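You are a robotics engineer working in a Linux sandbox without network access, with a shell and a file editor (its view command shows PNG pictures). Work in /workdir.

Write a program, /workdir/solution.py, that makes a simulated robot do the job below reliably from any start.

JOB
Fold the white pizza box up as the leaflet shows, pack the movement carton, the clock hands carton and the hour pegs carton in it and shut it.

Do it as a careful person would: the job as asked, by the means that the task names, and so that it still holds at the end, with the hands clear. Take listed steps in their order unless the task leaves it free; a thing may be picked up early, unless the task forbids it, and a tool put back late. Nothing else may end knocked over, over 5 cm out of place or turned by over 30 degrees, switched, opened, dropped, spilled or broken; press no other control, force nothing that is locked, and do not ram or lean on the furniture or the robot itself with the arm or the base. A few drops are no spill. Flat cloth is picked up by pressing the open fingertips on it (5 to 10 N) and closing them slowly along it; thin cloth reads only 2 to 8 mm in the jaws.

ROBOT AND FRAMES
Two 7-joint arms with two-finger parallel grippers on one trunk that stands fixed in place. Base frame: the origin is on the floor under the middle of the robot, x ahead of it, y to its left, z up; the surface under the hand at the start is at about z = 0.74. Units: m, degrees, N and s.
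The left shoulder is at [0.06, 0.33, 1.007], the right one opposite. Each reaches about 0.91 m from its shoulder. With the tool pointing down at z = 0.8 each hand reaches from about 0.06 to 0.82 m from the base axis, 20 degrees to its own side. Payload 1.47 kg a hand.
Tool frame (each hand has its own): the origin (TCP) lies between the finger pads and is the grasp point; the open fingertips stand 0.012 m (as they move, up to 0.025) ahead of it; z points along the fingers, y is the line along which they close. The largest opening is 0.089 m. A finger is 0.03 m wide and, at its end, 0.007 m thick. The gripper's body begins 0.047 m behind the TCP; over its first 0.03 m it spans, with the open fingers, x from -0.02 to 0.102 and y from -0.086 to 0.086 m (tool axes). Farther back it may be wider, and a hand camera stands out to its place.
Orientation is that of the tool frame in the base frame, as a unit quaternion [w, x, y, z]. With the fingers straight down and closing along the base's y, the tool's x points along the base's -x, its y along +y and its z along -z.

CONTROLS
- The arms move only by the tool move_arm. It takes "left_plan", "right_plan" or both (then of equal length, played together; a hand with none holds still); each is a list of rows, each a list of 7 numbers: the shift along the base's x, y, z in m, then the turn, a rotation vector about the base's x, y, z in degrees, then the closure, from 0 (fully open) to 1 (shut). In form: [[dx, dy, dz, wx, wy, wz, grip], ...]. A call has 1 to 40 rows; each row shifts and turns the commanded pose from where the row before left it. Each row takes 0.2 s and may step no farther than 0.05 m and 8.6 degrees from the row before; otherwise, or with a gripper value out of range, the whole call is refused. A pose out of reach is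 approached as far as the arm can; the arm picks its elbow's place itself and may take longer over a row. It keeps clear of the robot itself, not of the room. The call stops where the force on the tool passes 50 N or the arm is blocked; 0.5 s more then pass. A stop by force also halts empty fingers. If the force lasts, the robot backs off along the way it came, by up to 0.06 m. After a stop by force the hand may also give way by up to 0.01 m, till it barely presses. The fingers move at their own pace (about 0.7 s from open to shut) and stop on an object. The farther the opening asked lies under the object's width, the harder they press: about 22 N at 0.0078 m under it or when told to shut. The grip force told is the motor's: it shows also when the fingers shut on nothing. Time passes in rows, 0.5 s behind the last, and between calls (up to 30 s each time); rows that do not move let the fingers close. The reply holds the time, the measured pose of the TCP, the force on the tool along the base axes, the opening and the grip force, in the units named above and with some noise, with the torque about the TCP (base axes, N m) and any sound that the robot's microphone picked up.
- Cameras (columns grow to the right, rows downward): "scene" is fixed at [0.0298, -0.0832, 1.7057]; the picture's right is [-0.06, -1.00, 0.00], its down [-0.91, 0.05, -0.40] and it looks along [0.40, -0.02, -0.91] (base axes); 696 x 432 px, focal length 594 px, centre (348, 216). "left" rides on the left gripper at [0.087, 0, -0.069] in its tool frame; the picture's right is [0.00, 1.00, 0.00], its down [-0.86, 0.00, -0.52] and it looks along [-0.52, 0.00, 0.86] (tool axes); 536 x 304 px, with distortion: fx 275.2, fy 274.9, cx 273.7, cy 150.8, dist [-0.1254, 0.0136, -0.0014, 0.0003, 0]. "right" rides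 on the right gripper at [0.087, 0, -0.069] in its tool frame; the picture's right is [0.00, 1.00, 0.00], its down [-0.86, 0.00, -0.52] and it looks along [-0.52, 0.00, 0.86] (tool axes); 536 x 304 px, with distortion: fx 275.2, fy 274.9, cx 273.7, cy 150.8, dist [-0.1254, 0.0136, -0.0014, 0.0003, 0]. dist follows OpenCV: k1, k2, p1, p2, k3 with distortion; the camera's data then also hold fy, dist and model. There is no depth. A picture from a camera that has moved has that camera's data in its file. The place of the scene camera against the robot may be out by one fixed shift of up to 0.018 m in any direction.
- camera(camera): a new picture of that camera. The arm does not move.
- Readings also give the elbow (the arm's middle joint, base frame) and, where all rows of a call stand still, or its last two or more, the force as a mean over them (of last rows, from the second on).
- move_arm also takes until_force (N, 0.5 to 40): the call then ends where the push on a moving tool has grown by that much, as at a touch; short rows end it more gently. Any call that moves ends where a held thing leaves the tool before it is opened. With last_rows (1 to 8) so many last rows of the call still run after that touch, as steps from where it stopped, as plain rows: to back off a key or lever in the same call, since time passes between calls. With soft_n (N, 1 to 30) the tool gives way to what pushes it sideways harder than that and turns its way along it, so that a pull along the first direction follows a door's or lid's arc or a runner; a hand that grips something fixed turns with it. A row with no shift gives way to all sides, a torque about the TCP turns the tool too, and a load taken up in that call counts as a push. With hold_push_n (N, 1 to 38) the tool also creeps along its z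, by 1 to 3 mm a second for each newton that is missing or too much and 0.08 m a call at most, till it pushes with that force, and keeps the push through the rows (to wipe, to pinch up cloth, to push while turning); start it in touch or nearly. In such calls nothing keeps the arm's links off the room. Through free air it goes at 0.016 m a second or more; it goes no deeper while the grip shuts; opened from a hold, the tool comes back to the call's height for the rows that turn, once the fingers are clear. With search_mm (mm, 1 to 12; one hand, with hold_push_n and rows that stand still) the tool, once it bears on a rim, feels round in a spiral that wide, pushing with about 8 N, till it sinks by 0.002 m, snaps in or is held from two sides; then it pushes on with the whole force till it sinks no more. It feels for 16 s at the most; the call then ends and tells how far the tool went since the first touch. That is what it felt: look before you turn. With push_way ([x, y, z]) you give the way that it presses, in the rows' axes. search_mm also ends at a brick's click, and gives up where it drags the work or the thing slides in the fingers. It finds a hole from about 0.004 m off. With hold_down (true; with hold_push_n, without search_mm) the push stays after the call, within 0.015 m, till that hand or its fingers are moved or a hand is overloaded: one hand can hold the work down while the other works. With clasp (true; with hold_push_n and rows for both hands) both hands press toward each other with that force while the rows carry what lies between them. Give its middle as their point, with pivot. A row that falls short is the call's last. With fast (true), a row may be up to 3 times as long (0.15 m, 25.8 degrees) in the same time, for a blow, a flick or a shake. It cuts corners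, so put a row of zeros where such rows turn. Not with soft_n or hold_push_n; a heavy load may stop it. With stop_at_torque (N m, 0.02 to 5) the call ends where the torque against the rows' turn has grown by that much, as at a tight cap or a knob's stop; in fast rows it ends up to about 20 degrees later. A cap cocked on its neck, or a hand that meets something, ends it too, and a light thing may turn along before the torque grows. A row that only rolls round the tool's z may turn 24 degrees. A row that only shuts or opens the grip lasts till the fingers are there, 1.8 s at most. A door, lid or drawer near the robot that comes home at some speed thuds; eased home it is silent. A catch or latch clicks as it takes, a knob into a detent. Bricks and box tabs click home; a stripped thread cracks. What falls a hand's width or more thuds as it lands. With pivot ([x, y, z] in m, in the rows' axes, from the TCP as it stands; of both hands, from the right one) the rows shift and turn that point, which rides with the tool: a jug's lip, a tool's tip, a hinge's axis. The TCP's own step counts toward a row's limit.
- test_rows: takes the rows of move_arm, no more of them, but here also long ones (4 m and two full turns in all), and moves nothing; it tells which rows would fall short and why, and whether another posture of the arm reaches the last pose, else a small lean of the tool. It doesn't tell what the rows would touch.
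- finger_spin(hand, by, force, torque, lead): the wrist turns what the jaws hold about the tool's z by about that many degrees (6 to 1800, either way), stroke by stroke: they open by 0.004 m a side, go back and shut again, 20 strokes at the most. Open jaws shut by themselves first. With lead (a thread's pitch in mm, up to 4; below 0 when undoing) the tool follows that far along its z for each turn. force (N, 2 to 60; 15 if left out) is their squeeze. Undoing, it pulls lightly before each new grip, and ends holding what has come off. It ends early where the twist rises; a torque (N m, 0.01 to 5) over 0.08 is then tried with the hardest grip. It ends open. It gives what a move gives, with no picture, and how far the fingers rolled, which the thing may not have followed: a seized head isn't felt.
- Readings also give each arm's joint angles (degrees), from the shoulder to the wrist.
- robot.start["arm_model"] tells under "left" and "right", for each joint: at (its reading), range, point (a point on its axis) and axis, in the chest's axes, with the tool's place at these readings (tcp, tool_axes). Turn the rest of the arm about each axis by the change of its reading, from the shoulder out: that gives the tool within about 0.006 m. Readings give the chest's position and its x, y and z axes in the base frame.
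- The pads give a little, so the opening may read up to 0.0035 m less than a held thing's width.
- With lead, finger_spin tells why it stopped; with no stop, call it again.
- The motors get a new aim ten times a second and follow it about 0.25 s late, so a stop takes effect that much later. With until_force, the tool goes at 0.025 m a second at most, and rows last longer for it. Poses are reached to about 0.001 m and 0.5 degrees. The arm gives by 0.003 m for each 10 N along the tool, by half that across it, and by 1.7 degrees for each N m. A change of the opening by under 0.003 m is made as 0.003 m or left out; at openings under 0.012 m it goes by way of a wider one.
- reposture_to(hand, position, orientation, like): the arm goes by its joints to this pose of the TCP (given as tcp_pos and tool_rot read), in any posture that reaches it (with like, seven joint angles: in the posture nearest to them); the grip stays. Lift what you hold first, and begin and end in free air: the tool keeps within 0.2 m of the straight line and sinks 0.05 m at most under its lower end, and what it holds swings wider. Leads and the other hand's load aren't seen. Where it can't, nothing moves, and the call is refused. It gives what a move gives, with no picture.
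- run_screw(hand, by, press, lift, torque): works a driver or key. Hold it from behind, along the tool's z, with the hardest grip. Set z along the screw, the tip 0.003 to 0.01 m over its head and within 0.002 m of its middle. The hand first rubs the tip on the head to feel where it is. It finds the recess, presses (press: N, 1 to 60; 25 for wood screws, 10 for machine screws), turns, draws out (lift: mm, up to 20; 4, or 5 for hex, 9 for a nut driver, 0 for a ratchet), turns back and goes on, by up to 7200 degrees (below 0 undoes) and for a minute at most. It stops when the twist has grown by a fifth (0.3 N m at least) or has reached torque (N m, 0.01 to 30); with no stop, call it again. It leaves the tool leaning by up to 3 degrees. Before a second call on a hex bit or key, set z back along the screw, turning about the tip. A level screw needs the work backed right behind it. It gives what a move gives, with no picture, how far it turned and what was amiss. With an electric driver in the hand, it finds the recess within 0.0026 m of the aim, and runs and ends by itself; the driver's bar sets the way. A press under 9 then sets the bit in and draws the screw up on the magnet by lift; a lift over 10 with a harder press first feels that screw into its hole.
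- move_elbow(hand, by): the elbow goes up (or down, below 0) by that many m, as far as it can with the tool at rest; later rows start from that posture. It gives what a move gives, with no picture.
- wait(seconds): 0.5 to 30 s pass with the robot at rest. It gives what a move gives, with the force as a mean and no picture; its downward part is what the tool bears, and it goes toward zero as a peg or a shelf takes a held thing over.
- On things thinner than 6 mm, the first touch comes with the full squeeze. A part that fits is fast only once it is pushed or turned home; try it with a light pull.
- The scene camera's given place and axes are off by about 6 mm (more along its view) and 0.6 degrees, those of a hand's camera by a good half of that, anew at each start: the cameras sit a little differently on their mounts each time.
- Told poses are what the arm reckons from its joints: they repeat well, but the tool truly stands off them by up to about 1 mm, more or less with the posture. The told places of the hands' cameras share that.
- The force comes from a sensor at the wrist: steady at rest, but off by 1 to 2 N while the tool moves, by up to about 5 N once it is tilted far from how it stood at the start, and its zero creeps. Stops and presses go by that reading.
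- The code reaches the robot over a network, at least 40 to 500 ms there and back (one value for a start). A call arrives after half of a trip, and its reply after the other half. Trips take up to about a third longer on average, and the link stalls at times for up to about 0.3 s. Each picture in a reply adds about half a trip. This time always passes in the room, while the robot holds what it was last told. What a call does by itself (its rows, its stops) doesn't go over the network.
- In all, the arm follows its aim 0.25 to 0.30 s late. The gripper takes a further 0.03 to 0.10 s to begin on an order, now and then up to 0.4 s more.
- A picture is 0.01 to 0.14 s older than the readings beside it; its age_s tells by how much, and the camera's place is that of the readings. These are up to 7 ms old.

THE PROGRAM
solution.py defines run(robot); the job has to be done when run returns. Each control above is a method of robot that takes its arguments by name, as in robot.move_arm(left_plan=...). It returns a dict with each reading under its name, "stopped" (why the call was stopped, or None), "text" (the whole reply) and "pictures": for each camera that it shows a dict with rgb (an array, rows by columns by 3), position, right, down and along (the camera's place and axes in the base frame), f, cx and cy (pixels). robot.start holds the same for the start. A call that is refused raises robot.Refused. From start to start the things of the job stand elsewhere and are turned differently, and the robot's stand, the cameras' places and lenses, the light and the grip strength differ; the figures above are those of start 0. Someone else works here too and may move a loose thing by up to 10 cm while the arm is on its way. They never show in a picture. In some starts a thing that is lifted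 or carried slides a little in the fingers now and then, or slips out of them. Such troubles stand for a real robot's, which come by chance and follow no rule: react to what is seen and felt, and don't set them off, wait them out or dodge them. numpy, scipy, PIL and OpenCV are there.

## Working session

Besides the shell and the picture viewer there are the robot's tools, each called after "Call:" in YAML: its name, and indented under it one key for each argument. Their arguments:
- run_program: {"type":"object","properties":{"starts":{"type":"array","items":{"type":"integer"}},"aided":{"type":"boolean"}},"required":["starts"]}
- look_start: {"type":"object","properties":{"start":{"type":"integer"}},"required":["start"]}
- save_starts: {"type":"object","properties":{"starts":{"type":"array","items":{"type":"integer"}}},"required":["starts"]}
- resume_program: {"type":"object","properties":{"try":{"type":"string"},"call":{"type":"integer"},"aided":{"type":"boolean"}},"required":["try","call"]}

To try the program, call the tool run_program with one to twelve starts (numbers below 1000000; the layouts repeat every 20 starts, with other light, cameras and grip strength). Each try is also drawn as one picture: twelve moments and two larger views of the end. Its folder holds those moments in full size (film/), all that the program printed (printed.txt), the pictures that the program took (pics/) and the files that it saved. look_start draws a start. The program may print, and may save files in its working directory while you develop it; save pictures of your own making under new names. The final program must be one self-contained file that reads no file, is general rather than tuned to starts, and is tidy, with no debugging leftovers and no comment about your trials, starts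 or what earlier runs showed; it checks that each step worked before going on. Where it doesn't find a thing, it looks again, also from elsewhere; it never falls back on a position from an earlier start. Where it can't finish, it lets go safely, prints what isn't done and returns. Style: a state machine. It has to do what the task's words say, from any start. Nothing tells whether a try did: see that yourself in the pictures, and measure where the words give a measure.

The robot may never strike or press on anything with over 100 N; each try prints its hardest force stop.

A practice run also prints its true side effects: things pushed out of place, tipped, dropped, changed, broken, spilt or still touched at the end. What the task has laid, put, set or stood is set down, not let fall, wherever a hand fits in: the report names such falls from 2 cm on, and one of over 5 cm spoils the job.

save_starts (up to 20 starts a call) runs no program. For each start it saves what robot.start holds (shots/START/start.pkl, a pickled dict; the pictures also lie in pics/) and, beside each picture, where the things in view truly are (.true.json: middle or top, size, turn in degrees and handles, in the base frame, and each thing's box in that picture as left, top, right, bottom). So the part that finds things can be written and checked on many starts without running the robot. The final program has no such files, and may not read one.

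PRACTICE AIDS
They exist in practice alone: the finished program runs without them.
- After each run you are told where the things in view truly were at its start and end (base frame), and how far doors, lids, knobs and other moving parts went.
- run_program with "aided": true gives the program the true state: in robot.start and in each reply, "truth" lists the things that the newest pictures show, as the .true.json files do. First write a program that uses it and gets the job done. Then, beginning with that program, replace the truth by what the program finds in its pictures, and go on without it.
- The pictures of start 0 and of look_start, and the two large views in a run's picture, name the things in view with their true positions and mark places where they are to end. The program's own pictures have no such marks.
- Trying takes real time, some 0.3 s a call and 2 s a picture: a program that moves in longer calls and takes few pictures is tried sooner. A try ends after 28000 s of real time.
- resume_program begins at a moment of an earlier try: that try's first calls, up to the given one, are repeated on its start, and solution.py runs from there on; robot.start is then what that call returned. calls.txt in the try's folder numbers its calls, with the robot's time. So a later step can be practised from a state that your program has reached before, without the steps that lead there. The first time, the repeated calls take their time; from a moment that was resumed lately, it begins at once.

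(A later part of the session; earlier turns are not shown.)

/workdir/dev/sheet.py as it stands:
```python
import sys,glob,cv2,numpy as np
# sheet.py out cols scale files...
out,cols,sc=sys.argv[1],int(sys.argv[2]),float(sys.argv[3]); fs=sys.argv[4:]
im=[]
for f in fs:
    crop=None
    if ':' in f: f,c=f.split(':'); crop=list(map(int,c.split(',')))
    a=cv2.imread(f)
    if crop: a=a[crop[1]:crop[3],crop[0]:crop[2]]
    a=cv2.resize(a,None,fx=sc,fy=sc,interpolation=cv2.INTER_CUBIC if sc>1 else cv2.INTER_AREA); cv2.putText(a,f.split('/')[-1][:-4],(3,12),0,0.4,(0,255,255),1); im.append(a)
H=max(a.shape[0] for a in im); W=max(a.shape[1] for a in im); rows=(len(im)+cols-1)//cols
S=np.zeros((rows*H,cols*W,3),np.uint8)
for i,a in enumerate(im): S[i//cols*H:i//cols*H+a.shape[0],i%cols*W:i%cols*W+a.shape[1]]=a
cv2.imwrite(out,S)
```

```bash
cd /workdir; cat src/h_folds.py; cat dev/hook.py dev/build.py dev/log.sh dev/v2.py dev/ed.py
```

```text
# ---------------------------------------------------------------- folding motions, in box axes
#
# A flap is taken off the table by the pad of one open finger: the pad's corner presses on the
# cut edge, rolls it up by friction, and the other corner is twisted under it. `side` (1 or -1)
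# says at which end of the crease the hand's camera is.

FINGER_HALF, FINGER_THICK = 15, 7
SET_SHARE = 0.64  # the share of a further bend that a crease keeps
Scoop = namedtuple("Scoop", "force down opening lean twist roll back")
FLAP_SCOOP = Scoop(force=10, down=2, opening=80, lean=3.5, twist=5, roll=7, back=3)
STRIP_SCOOP = Scoop(force=7, down=1, opening=62, lean=8, twist=8, roll=11, back=4)


def pad_at(spot, axes, opening, way, corner=0):
    """The end of the pad of the finger that stands toward way, at a spot."""
    return Pose.of_tip(spot, axes, opening, (corner, np.sign(axes[:, 1] @ way) * opening / 2, 0))


def back_at(spot, axes, way, offset=FINGER_THICK):
    """The end of the shut fingers' back that faces way, at a spot."""
    return Pose.of_tip(spot, axes, 0, (0, np.sign(axes[:, 1] @ way) * offset, 0))


class Flap(namedtuple("Flap", "hinge out length side")):
    """A part of the blank that lies on the table beyond a crease, and how the hand meets it."""

    @property
    def crease(self):
        return np.cross(Z, self.out)

    def along(self, angle):
        return self.out * cos(angle) + Z * sin(angle)

    def underside(self, angle, reach):
        return self.hinge + HALF_CARD * (Z + self.along(angle - 90)) + reach * self.along(angle)

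    def axes(self, lean, twist=0, roll=0):
        return turn(Z, twist) @ turn(self.out, roll) @ tool_axes(self.side * self.crease, self.out, lean)

    def corner(self, which, opening):
        return self.side * vec(which * FINGER_HALF, opening / 2, 0)

    def contact(self, angle, lean, overlap):
        """Where the fingertips are when they bear on the flap, overlapping it by so much."""
        if angle < 90 - lean:
            return self.underside(angle, self.length) + overlap * self.axes(lean)[:, 2]
        return self.underside(angle, self.length - overlap)

    def ready_pose(self, scoop):
        spot = self.hinge + FINGER_HALF * self.crease + (self.length + 5) * self.out
        return Pose.of_tip(spot, self.axes(scoop.lean, scoop.twist), scoop.opening, self.corner(1, scoop.opening))

    def under_pose(self, edge, scoop, lean, depth, share):
        """The pad's leading corner under an edge; share is how much of the roll is left."""
        axes = self.axes(lean, -scoop.back * share, scoop.roll * share)
        return Pose.of_tip(edge + depth * axes[:, 2] - FINGER_HALF * self.crease, axes, scoop.opening,
                           self.corner(-1, scoop.opening))

    def arc_pose(self, angle, lean=12):
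        overlap = ramp(angle, (36, 90 - lean), (6, 11))
        opening = ramp(angle, (70, 115), (FLAP_SCOOP.opening, 27))
        return pad_at(self.contact(angle, lean, overlap), self.axes(lean), opening, self.out)

    def press_pose(self, angle):
        return back_at(self.contact(angle, 0, 8), self.axes(0), -self.out)

    def pressed_angle(self, hand):
        tip = hand.pose.tip((0, -self.side * FINGER_THICK, 0)) - self.hinge - HALF_CARD * Z
        out, up = tip @ self.out, tip[2]
        return math.degrees(math.atan2(up, out) + math.asin(HALF_CARD / math.hypot(up, out))) % 360


def get_under(hand, flap, scoop, path):
    """Scoop the flap's edge off the table and lead it along the path, pushing on it."""
    ready, push = flap.ready_pose(scoop), -scoop.force * flap.out
    first, second = flap.corner(1, scoop.opening), flap.corner(-1, scoop.opening)
    hand.move([ready.shifted(62 * Z)])
    hand.lower_to(ready.shifted(5 * Z))
    hand.touch_down(ready, force=2, step=2)
    sunk = hand.aim.shifted(-Z * max(0, hand.give(scoop.down * Z - push)[2]))
    hand.move([sunk] * 6, push=push)
    rolls, twists = np.linspace(0, 1, round(scoop.roll / 1.8) + 1)[1:], np.linspace(0, 1, scoop.back + 1)[1:]
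    aim = hand.aim
    hand.move([aim.turned(turn(flap.out, scoop.roll * s), second).shifted(Z * s * scoop.roll / 22)
               for s in rolls], push=push)
    aim = hand.aim
    hand.move([aim.turned(turn(Z, -(scoop.twist + scoop.back) * s), first) for s in twists], push=push)
    hand.move(path[1:], start=path[0], push=push)
    if hand.force @ flap.out < 2 or abs((hand.pose.tcp - path[-1].tcp) @ flap.out) > 9:
        raise Trouble("the edge slipped off the finger")


def lift_flap(hand, flap, scoop, top):
    """Take a flat flap off the table and bend it up to top degrees."""
    first = math.degrees(3.2 / flap.length)
    get_under(hand, flap, scoop, [
        flap.under_pose(flap.underside(angle, flap.length), scoop, ramp(angle, (first, 22), (scoop.lean, 12)),
                        ramp(angle, (first, 36), (3, 6)), ramp(angle, (first, 30), (1, 0)))
        for angle in np.linspace(first, 36, 11)])
    hand.move([flap.arc_pose(angle).shifted(hand.give(ramp(angle, (36, 125), (6, 4.5)) * flap.along(angle + 90)))
               for angle in np.linspace(36, top, 10)[1:]])
    hand.job.call("wait", seconds=1)
    hand.shift(15 * flap.out + 45 * Z)


def overbend(hand, flap, goal, most):
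    """Bend a raised flap on to goal degrees, with at most so much force, and let it spring back."""
    hand.move([raised(flap.press_pose(15), 75)])
    hand.lower_to(flap.press_pose(15))
    hand.move([flap.press_pose(angle) for angle in np.linspace(15, min(135, goal), 9)[1:]])
    for _ in range(7):
        angle = flap.pressed_angle(hand)
        if angle > goal - 1.5 or hand.force[2] > most:
            break
        hand.shift(flap.press_pose(min(goal + 1, angle + 9)).tcp - hand.pose.tcp, step=3)
    inward = flap.along(flap.pressed_angle(hand) + 90)
    if hand.force @ inward < -7:
        hand.move([hand.pose.shifted(hand.give(7 * inward)).opened(0)])
    hand.job.call("wait", seconds=4)
    reached = flap.pressed_angle(hand)
    hand.shift(60 * Z, step=12)
    return reached


class Ear(namedtuple("Ear", "across end camera")):
    """An ear of a standing side: across points to that side, end to the ear."""

    def pose(self, angle):
        along = self.end * cos(angle) - self.across * sin(angle)
        inward = -self.across * cos(angle) - self.end * sin(angle)
        axes = tool_axes(self.camera)
        depth = FINGER_HALF * abs(inward @ axes[:, 0]) + FINGER_THICK * abs(inward @ axes[:, 1]) + HALF_CARD
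        return Pose.of_tip(96.5 * self.across + 88 * self.end + 36 * along - depth * inward + 8 * Z, axes, 0)


def turn_ear_in(hand, ear, top):
    hand.move([raised(ear.pose(-45), 62)])
    hand.lower_to(ear.pose(-45))
    hand.move([ear.pose(angle) for angle in np.linspace(-45, top, 15)[1:]])
    hand.job.call("wait", seconds=3)
    hand.move([ear.pose(angle) for angle in np.linspace(top, 70, 5)[1:]] + [raised(ear.pose(70), 75)])


class Strip(Flap):
    """The front wall, its top and the inner wall. `wall` is the front wall's angle, `knee` the
    sum of the two folds at its top."""

    def inner_wall(self, wall, top, knee, reach):
        return (self.hinge + HALF_CARD * (Z + self.along(wall + knee - 90)) + 49 * self.along(wall)
                + 7.1 * self.along(wall + top) + reach * self.along(wall + knee))

    def end(self, wall, knee, back=0):
        return self.inner_wall(wall, knee - min(knee / 2, 12), knee, 45 - back)

    def knee_pose(self, wall, knee, lean, overlap):
        axes = self.axes(lean)
        spot = self.end(wall, knee) + overlap * axes[:, 2] if wall + knee < 90 - lean else self.end(wall, knee, overlap)
        return pad_at(spot, axes, STRIP_SCOOP.opening, Y)

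    def curl_pose(self, wall, knee):
        top, lean = min(knee - 10, 90), ramp(knee, (110, 170), (0, -12))
        spot = (self.inner_wall(wall, top, knee, 36) if wall + knee > 90
                else self.inner_wall(wall, top, knee, 45) - 9 * Z)
        return back_at(spot, self.axes(lean), -Y, ramp(wall + knee + lean, (176, 184), (7, -7)))

    def wall_pose(self, wall, opening):
        overlap = ramp(wall, (50, 89), (8, 5))
        return pad_at(self._replace(length=49).contact(wall, 15, overlap), self.axes(15), opening, Y)

    def jaw_pose(self, knee, lean, most_top=82):
        """One pad behind the upright front wall, the other on the inner wall."""
        axes = self.axes(lean)
        spot, across = self.inner_wall(90, min(0.65 * knee, most_top), knee, 36), self.side * axes[:, 1]
        opening = (93.3 - spot[1]) / across[1] if lean >= 0 else (vec(0, 93.3, 50) - spot) @ across
        return pad_at(spot, axes, opening, -Y)


def crease_strip(hand, strip, scoop):
    """Take the flat strip off the table so that the folds at the wall's top give first."""
    get_under(hand, strip, scoop, [
        strip.under_pose(strip.end(11 - 10 * s, 14 - 8 * s), scoop, 5 + 3 * s, 6 - 1.5 * s, s)
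        for s in np.linspace(1, 0, 7)])
    stations = np.array([(11, 14, 5, 6), (16, 25, 2, 6), (20, 37, 0, 6), (23, 50, -3, 7),
                         (32, 65, -3, 10), (55, 55, 0, 12), (88, 48, 0, 12)], float)
    hand.move([strip.knee_pose(*between) for a, b in zip(stations, stations[1:])
               for between in np.linspace(a, b, 4)[1:]])
    hand.job.call("wait", seconds=1.5)
    hand.move([strip.knee_pose(wall, knee, 0, 12) for wall, knee in ((75, 40), (60, 30), (45, 22))])
    hand.shift(vec(0, 20, 40))


def curl_strip(hand, strip):
    """Push the front wall up against the ears and curl the inner wall over them."""
    hand.move([Pose.of_tip((0, 175, height), strip.axes(0), 0) for height in (130, 65)])
    hand.move([strip.curl_pose(wall, ramp(wall, (40, 80), (25, 42))) for wall in np.linspace(42, 89, 8)])
    hand.move([strip.curl_pose(89, knee) for knee in np.linspace(42, 174, 28)[1:]])
    hand.job.call("wait", seconds=3)
    hand.shift(-20 * Y)
    hand.shift(90 * Z)


def roll_strip(hand, strip):
    """Stand the curled strip up and squeeze the inner wall down past the floor."""
    hand.move([strip.wall_pose(38, 67).shifted(70 * Z), strip.wall_pose(38, 67)])
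    hand.move([strip.wall_pose(wall, 67) for wall in np.linspace(46, 89, 8)]
              + [strip.wall_pose(89, opening) for opening in (59, 52, 46, 46)])
    hand.move([strip.jaw_pose(knee, ramp(knee, (90, 125, 155), (15, 5, -12))) for knee in np.linspace(90, 155, 17)[1:]])
    hand.move([strip.jaw_pose(165, -12, 72)] * 3)
    pinch = strip.jaw_pose(180, -12, 72).opened(0)
    hand.move([pinch] * 3)
    hand.job.call("wait", seconds=1.5)
    hand.move([pinch.shifted(-6 * Z)] * 2)
    hand.move([pinch.shifted(-3 * Z).opened(36)] * 2)
    hand.shift(vec(0, -5, 80))


def lock_strip(hand, strip):
    """Pinch the doubled wall at its foot and press it home. Gives how thick and high it was."""
    def astride(height, opening):
        return Pose.of_tip((0, 88.5, height), strip.axes(-4), opening)

    hand.move([astride(70, 31)])
    hand.lower_to(astride(9, 31))
    hand.move([astride(9, 0)] * 4)
    thickness = hand.now.opening
    hand.move([astride(9, 31)] * 2)
    hand.shift(70 * Z)
    hand.move([Pose.of_tip((0, 85, height), strip.axes(0), 0) for height in (80, 80, 80, 64)])
    hand.touch_down(Pose.of_tip((0, 85, 55), strip.axes(0), 0))
    hand.move([hand.aim] * 10, push=-28 * Z)
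    height = hand.pose.tip()[2]
    hand.shift(70 * Z)
    return thickness, height


# The lid. `back` is the back wall's angle, `lid` and `flap` those of the next two creases, and
# `lift` the lid's angle to the table while both back creases give.

LID_LENGTH = 174.8


def lid_way(angle):
    return vec(0, -cos(angle), sin(angle))


def lid_point(back, lid, reach, outside=HALF_CARD):
    return (vec(0, -91.6, HALF_CARD) + 49.1 * lid_way(back) + reach * lid_way(back + lid)
            + outside * lid_way(back + lid - 90))


def flap_point(back, lid, flap, reach):
    angle = back + lid + flap
    return lid_point(back, lid, 173.3, 0) + reach * lid_way(angle) + HALF_CARD * lid_way(angle - 90)


def back_and_lid(lift):
    lid = max(min(0.43 * lift, 14), lift - 90)
    return lift - lid, lid


def hook_pose(camera, lift, flap, lean=None):
    """The outer pad under the half raised flap."""
    lean = ramp(lift, (0, 35), (32, 5)) if lean is None else lean
    return pad_at(flap_point(*back_and_lid(lift), flap + 5, 22), tool_axes(camera, -Y, lean), 60, -Y)


def shove_pose(back, lid, lean, overlap):
    """The shut fingers' narrow side behind the lid's free edge."""
    axes = tool_axes(-Y, -Y, lean)
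    spot = (lid_point(back, lid, LID_LENGTH) + overlap * axes[:, 2] if back + lid < 90 - lean
            else lid_point(back, lid, LID_LENGTH - overlap))
    return Pose.of_tip(spot, axes, 0, (-FINGER_HALF, 0, 0))


def raise_pose(lift):
    return shove_pose(*back_and_lid(lift), ramp(lift, (40, 90), (42, 30)), ramp(lift, (20, 70, 127), (16, 20, 25)))


def lower_pose(lid):
    return shove_pose(90, lid, 32, LID_LENGTH - 90 / sin(lid))


def stop_pose(y, z):
    """Open fingers as a stop behind the back wall."""
    return Pose.of_tip((0, y, z), tool_axes(-Y, -Y, 12), 80, (-FINGER_HALF, 0, 0))


def tuck_pose(camera, lid, flap, opening=56):
    """One pad on the flap, the other finger on the lid."""
    spot = flap_point(90, lid, flap, 24)
    spans = spot - np.array([lid_point(90, lid, reach) for reach in np.linspace(60, 170, 221)])
    span = spans[abs(np.linalg.norm(spans, axis=1) - opening).argmin()]
    lean = min(-12, math.degrees(math.atan2(span[2], span[1])))
    return pad_at(spot, tool_axes(camera, -Y, lean), opening, Y)


def catch_pose(camera, flap):
    return pad_at(flap_point(90, 68, flap, 24), tool_axes(camera, -Y, -15), 50, Y)


def hook_lid(hand, camera, flap):
    """Lift the flat lid by its flap till the back creases give, and let it down again."""
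    under = hook_pose(camera, 0, flap)
    hand.move([under.shifted(vec(0, -18, 70))])
    hand.lower_to(under.shifted(-18 * Y))
    hand.move([under], step=6)
    hand.move([hook_pose(camera, lift, flap) for lift in np.linspace(0, 100, 22)[1:]])
    hand.job.call("wait", seconds=3)
    hand.move([hook_pose(camera, lift, flap, 5) for lift in np.linspace(100, 40, 8)[1:]])
    hand.shift(60 * Z)
    hand.shift(-130 * Y)




# ================================================================ DEV HOOK
import pickle, base64, time, traceback, zlib
np.set_printoptions(precision=1, suppress=True, linewidth=220)
_LOG=[]
def log(*a):
    if not _LOG: _LOG.append(open('log.txt','w'))
    _LOG[0].write(' '.join(str(x) for x in a)+'\n'); _LOG[0].flush()
_print=print
def print(*a): log('PRINT',*a); _print(*a)
def _name(n): return n.replace('white pizza box ','').replace('left','far').replace('right','near').replace('lid wing','wing').replace('lid flap','flap')
def _short(n): return ''.join(w[0] for w in n.split()) if ' ' in n and n!='far wing' else {'far wing':'fwi'}.get(n,n)
class Spy:
    def __init__(s,robot):
        s.r=robot; s.start=robot.start; s.Refused=robot.Refused; s.n=OPT.get('call',0); s.T={}; s.fresh={}; s.job=None; s.t=0; s.looks=0
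        if 'left_tcp_pos' not in s.start: s.start={**s.start,**robot.wait(seconds=0.5)}; s.n+=1
    def __getattr__(s,m):
        def f(**k):
            rep=getattr(s.r,m)(**k); s.n+=1
            for t in rep.get('truth') or []:
                s.T[_name(t['name'])]=t; s.fresh[_name(t['name'])]=t
            if m=='camera': return rep
            s.t=rep.get('time',s.t)
            job=s.job; job.reply=rep
            fr=[x.name for x in traceback.extract_stack()[:-1] if x.name not in('call','play','move','shift','f')][-1]
            t=f"  [{s.n}] {s.t:.0f} {fr}"
            for h in job.hands:
                if h.name+'_plan' in k or (m!='move_arm' and h.now.tip()[2]<100):
                    p,F=(h.pose,h.force) if job.box else (h.now,h.reading('force'))
                    t+=f" {h.name[0]}{p.tip()} F{F} w{p.opening:.0f}"
            if rep.get('stopped'): t+=' STOP '+('touch' if 'as was asked' in rep['stopped'] else rep['stopped'][:200])
            for key in rep:
                if 'heard' in key or 'reach' in key: t+=f' {key}={rep[key]}'
            if fr!='fly' or 'STOP' in t or 'reach' in t: log(t)
            return rep
        return f
def true_box(spy,belief):
    ang={n:float(spy.T[n]['now']) for n in NAMES[1:] if n in spy.T}
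    b=Box((0,0,0),belief.angles|ang); ns=[n for n in NAMES[1:] if n in spy.fresh]
    if len(ns)<3: return None
    A=b.points(np.array([NAMES.index(n) for n in ns]),np.array([PANELS[n].hinge for n in ns]))[:,:2]
    B=np.array([spy.fresh[n]['pivot'][:2] for n in ns])*1000
    w=np.array([0.05 if 'wing' in n or 'ear' in n else 1 for n in ns])[:,None]
    am,bm=(A*w).sum(0)/w.sum(),(B*w).sum(0)/w.sum(); a,c=(A-am)*w,B-bm
    yaw=math.degrees(math.atan2((a[:,0]*c[:,1]-a[:,1]*c[:,0]).sum(),(a*c).sum()))
    return b.but(place=vec(*(bm-turn(Z,yaw)[:2,:2]@am),yaw))
_View=View.__init__
def _vi(self,picture,mount,balls):
    _View(self,picture,mount,balls); p=dict(picture); p['rgb']=cv2.imencode('.png',p['rgb'])[1]; self.raw=(p,mount,balls)
View.__init__=_vi
_view=Hand.view
def _hv(self):
    spy=self.job.robot
    if getattr(spy,'lastview',-9)!=spy.n: spy.fresh={}
    v=_view(self); spy.lastview=spy.n; return v
Hand.view=_hv
_read=read_box
def report(spy,box,tb,names):
    d=box.place-tb.place
    return f"err {d[0]:.1f} {d[1]:.1f} {wrap(d[2]):.2f} "+' '.join(f"{_short(n)} {box.angles[n]:.0f}/{tb.angles[n]:.0f}" for n in NAMES[1:] if n in names or abs(box.angles[n]-tb.angles[n])>4)
def read_box(views,box,guesses):
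    spy=SPY[0]; t=time.process_time(); got=_read(views,box,guesses); t=time.process_time()-t
    tb=true_box(spy,got or box) if spy.T else None
    pickle.dump(dict(views=[v.raw for v in views],box=(box.place,box.angles),guesses=guesses,true=tb and (tb.place,tb.angles),T=spy.fresh,got=got and (got.place,got.angles)),open(f'look_{spy.n:04d}.pkl','wb'))
    if got is None: log(f' LOOK {spy.n} FAILED')
    else: log(f' LOOK {spy.n} seen {share_seen(views,got):.2f} {t:.1f}s moved {got.place-box.place}',report(spy,got,tb,guesses[0]) if tb else ' '.join(f"{_short(n)} {got.angles[n]:.0f}" for n in guesses[0]))
    return tb if OPT.get('truth') and tb else got
_fit=fit_box
def fit_box(views,box,*a,**k):
    r=_fit(views,box,*a,**k)
    if k.get('mounts'):
        spy=SPY[0]; pickle.dump(dict(views=[v.raw for v in views],box=(box.place,box.angles),T=spy.T),open(f'survey_{spy.n:04d}.pkl','wb'))
        log(' SEEN',[tuple(int(x.sum()) for x in edge_tally([v],r[0],2.5))[::-1] for v in views])
    return r
_fc=find_carton
def find_carton(views,carton,floors=(0,3,12)):
    s=_fc(views,carton,floors); spy=SPY[0]; t=spy.T.get(carton.name)
    pickle.dump(dict(views=[v.raw for v in views],carton=carton.name,floors=floors,T=spy.fresh),open(f'carton_{spy.n:04d}.pkl','wb'))
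    log(' CARTON',spy.n,carton.name,s and f'{s.place} floor {s.floor:.1f} misfit {s.misfit:.2f}',t and f"true {np.array(t['centre'])*1000-TABLE} {t['yaw']} {t['tilt']}"); return s
_best=Planner.best
def _describe(c):
    if c is None: return '-'
    p=c.poses[-1]; z=p.axes[:,2]
    return f"{c.hand.name} cam{math.degrees(math.atan2(p.axes[1,0],p.axes[0,0])):.0f} lean{math.degrees(math.acos(min(1,-z[2]))):.0f}@{math.degrees(math.atan2(-z[1],-z[0])):.0f} {p.tip().round()}"
def _b(self,works,holds,*a,**k):
    t=time.process_time(); p=_best(self,works,holds,*a,**k)
    log(f" PLAN margin {p.margin:.0f} box {self.job.box.place}",'' if p.place is self.job.box.place else f'-> {p.place}','work',_describe(p.work),'hold',_describe(p.hold),f'{time.process_time()-t:.1f}s'); return p
Planner.best=_b
SPY=[]
_init=Job.__init__
def _ji(self,robot):
    spy=Spy(robot); SPY.append(spy); spy.job=self; _init(self,spy)
    if OPT.get('state'):
        s=pickle.loads(zlib.decompress(base64.b64decode(OPT['state'])))
        self.box=Box(*s['box']); self.around=Surroundings.__new__(Surroundings); self.around.__dict__=s['around']; self.around.free=self.around.free.astype(np.float32)
        self.cartons={k:Sighting(*v) for k,v in s['cartons'].items()}; spy.T=s['T']
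        for h,m,o in zip(self.hands,s['mounts'],s['openings']): h.mount[:]=m; h.opening=o
        STATES[:]=STATES[s['index']:]
    if 'last' in OPT: STATES[:]=[x for x in STATES if _ALL.index(x.name)<=OPT['last']]
Job.__init__=_ji
_ALL=[s.name for s in STATES]
def save_state(job,index):
    a=dict(job.around.__dict__); a['free']=np.round(a['free'].clip(-4,120)).astype(np.int8)
    pickle.dump(dict(index=index,call=job.robot.n,time=job.robot.t,box=(job.box.place,job.box.angles),around=a,cartons={k:tuple(v) for k,v in job.cartons.items()},T=job.robot.T,
                     mounts=[h.mount for h in job.hands],openings=[h.opening for h in job.hands],start={k:v for k,v in job.robot.start.items() if k not in('pictures','truth','text')}),open(f'state_{index:02d}.pkl','wb'))
_attempt=attempt
def attempt(job,state):
    i=_ALL.index(state.name); spy=job.robot
    log(f'STATE {i} {state.name} try {job.tries} call {spy.n} t {spy.t:.0f} {time.strftime("%H:%M:%S")}')
    try: ok=_attempt(job,state)
    except BaseException: log(traceback.format_exc()); raise
    if i==0 and job.box and job.around:
        tb=true_box(spy,job.box) if spy.T else None
        log(' SURVEY',job.box.place,tb and report(spy,job.box,tb,[]),'edge',job.around.edge,'leaflet',job.around.leaflet,*[h.mount for h in job.hands])
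    if ok: save_state(job,i+1)
    else:
        log('FAILED',state.name)
        if job.tries>=OPT.get('tries',9): job.tries=99
    return ok
#!/usr/bin/env python3
# build.py final | build.py [truth=1] [last=N] [tries=N] [resume=RUN:INDEX] [extra=file]
import sys,glob,pickle,base64,zlib
src=''.join(open(f).read().rstrip()+'\n\n\n' for f in sorted(glob.glob('/workdir/src/*.py'))).rstrip()+'\n'
if sys.argv[1:]!=['final']:
    opt={k:v for k,v in (a.split('=') for a in sys.argv[1:])}
    extra=opt.pop('extra',None)
    if 'resume' in opt:
        run,i=opt.pop('resume').split(':'); d=glob.glob(f'/workdir/runs/{run}*')[0]
        s=pickle.load(open(f'{d}/state_{int(i):02d}.pkl','rb')); s.pop('start')
        print('resume',d.split('/')[-1],'call',s['call'],'time',s['time'],[l for l in open(d+'/calls.txt') if l.split()[0]==str(s['call'])])
        opt={k:int(v) for k,v in opt.items()}|dict(call=s['call'],state=base64.b64encode(zlib.compress(pickle.dumps(s))).decode())
    else: opt={k:int(v) for k,v in opt.items()}
    src+=f'\nOPT={opt!r}\n'+open('/workdir/dev/hook.py').read()+(open(extra).read() if extra else '')
compile(src,'solution.py','exec'); open('/workdir/solution.py','w').write(src)
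#!/bin/bash
# log.sh RUNPREFIX [grep-v pattern]
cd /workdir; for d in runs/$1*; do echo "== $d"; if [ "$2" = "s" ]; then grep -v '^  \[' $d/log.txt; else cat $d/log.txt; fi | sed 's/\[ */[/g; s/  */ /g; s/ \]/]/g' | cut -c1-${3:-200}; done
import sys,glob,pickle,time
for f in sorted(glob.glob('/workdir/src/*.py')): exec(open(f).read())
np.set_printoptions(precision=1,suppress=True,linewidth=200)
def views_of(d):
    out=[]
    for p,m,b in d['views']:
        p=dict(p); p['rgb']=cv2.imdecode(p['rgb'],1); out.append(View(p,m,b))
    return out
def load(run,n,kind='look'):
    d=pickle.load(open(glob.glob(f'/workdir/runs/{run}*/{kind}_{n:04d}.pkl')[0],'rb')); return d,views_of(d)
def draw(view,box,sc=1.5,lines=False):
    im=cv2.resize((view.rgb*(0.55+0.45*view.clear[...,None]))[...,::-1].clip(0,255).astype(np.uint8),None,fx=sc,fy=sc,interpolation=cv2.INTER_CUBIC)
    if box is None: return im
    e=expected_edges(view,box); o,s=match_edges(view,e,2.5)
    for p,k in zip(e.pixels,s): cv2.circle(im,tuple(np.round(((p+.5)*sc-.5)*4).astype(int)),5,(0,255,0) if k else (0,0,255),-1,cv2.LINE_AA,2)
    return im
def sheet(ims,cols,f='/workdir/v/a.png'):
    H=max(a.shape[0] for a in ims); W=max(a.shape[1] for a in ims); S=np.zeros(((len(ims)+cols-1)//cols*H,cols*W,3),np.uint8)
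    for i,a in enumerate(ims): S[i//cols*H:i//cols*H+a.shape[0],i%cols*W:i%cols*W+a.shape[1]]=a
    cv2.imwrite(f,S)
if __name__=='__main__':
    ims=[]
    for a in sys.argv[1:]:
        run,n,*w=a.split(':'); d,vs=load(run,int(n)); w=w[0] if w else 'got'
        for v in vs:
            im=draw(v,Box(*d[w]) if d.get(w) else None); cv2.putText(im,a,(4,14),0,0.5,(0,255,255),1); ims.append(im)
    sheet(ims,2)
import glob
def sub(f,a,b):
    f=glob.glob(f'/workdir/src/{f}*.py')[0] if len(f)==1 else f
    s=open(f).read(); assert s.count(a)>=1,(f,a); open(f,'w').write(s.replace(a,b,1))
def between(f,a,b,new):
    """replace from marker a up to (not including) marker b"""
    f=glob.glob(f'/workdir/src/{f}*.py')[0] if len(f)==1 else f
    s=open(f).read(); i=s.index(a); j=s.index(b,i+1) if b else len(s); open(f,'w').write(s[:i]+new+s[j:])
```

```bash
cd /workdir; ls runs/068_start2 runs/068_start2/pics runs/068_start7/pics; python3 dev/sheet.py v/a.png 4 0.9 $(ls runs/068_start2/pics/*.png | grep -v 000_ | head -4) $(ls runs/068_start7/pics/*.png | grep -v 000_ | head -4); dev/log.sh 068_start2 s | head -20; cat runs/068_start2/printed.txt
```

```text
runs/068_start2:
calls.txt
film
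film.png
log.txt
pics
printed.txt
solution.py

runs/068_start2/pics:
000_left.json
000_left.png
000_right.json
000_right.png
000_scene.json
000_scene.png
003_left.json
003_left.png
004_right.json
004_right.png
010_left.json
010_left.png
011_right.json
011_right.png
018_left.json
018_left.png
019_right.json
019_right.png
024_left.json
024_left.png
025_right.json
025_right.png

runs/068_start7/pics:
000_left.json
000_left.png
000_right.json
000_right.png
000_scene.json
000_scene.png
003_left.json
003_left.png
004_right.json
004_right.png
009_left.json
009_left.png
010_right.json
010_right.png
017_left.json
017_left.png
018_right.json
018_right.png
023_left.json
023_left.png
024_right.json
024_right.png
== runs/068_start2
STATE 0 find the things try 1 call 0 t 0 01:54:14
PRINT find the things: the leaflet is not in view
FAILED find the things
STATE 0 find the things try 2 call 10 t 23 01:54:39
PRINT find the things: the leaflet is not in view
FAILED find the things
PRINT Not done: find the things, raise the near side
find the things: the leaflet is not in view
find the things: the leaflet is not in view
Not done: find the things, raise the near side
```

View /workdir/v/a.png

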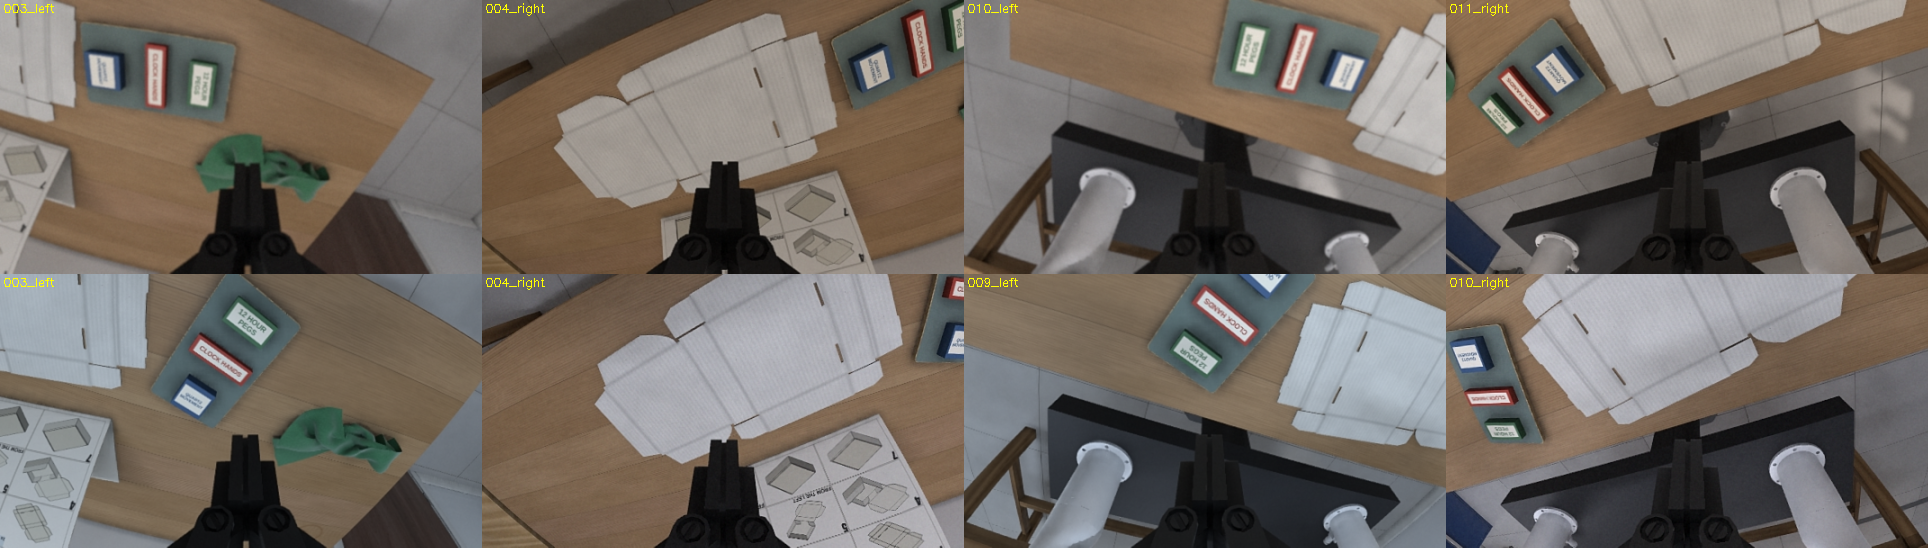

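```bash
cd /workdir; ls shots | head -30; python3 dev/sheet.py v/a.png 3 0.9 runs/068_start2/pics/000_scene.png runs/068_start7/pics/000_scene.png runs/068_start0/pics/000_scene.png shots/9/pics/000_scene.png shots/11/pics/000_scene.png shots/13/pics/000_scene.png; cat runs/068_start2/pics/003_left.json; cat runs/068_start2/calls.txt | head -14 | cut -c1-200
```

```text
0
1
10
11
12
13
14
15
16
17
18
19
2
3
4
5
6
7
8
9
{"position": [0.2977, 0.1798, 1.1441], "right": [-0.3394, 0.9407, 0.003], "down": [0.8059, 0.2892, 0.5166], "along": [0.4851, 0.1778, -0.8562], "f": 275.2, "cx": 273.7, "cy": 150.8, "fy": 274.9, "dist": [-0.1254, 0.0136, -0.0014, 0.0003, 0], "model": "radial", "age_s": 0.078}1 2.0 s move_arm
2 4.4 s move_arm
3 4.9 s camera
4 5.6 s camera
5 12.1 s move_arm
6 18.1 s move_arm
7 18.6 s camera
8 19.4 s camera
9 21.5 s move_arm
10 22.8 s move_arm
11 28.8 s move_arm
12 34.8 s move_arm
13 35.3 s camera
14 36.0 s camera
```

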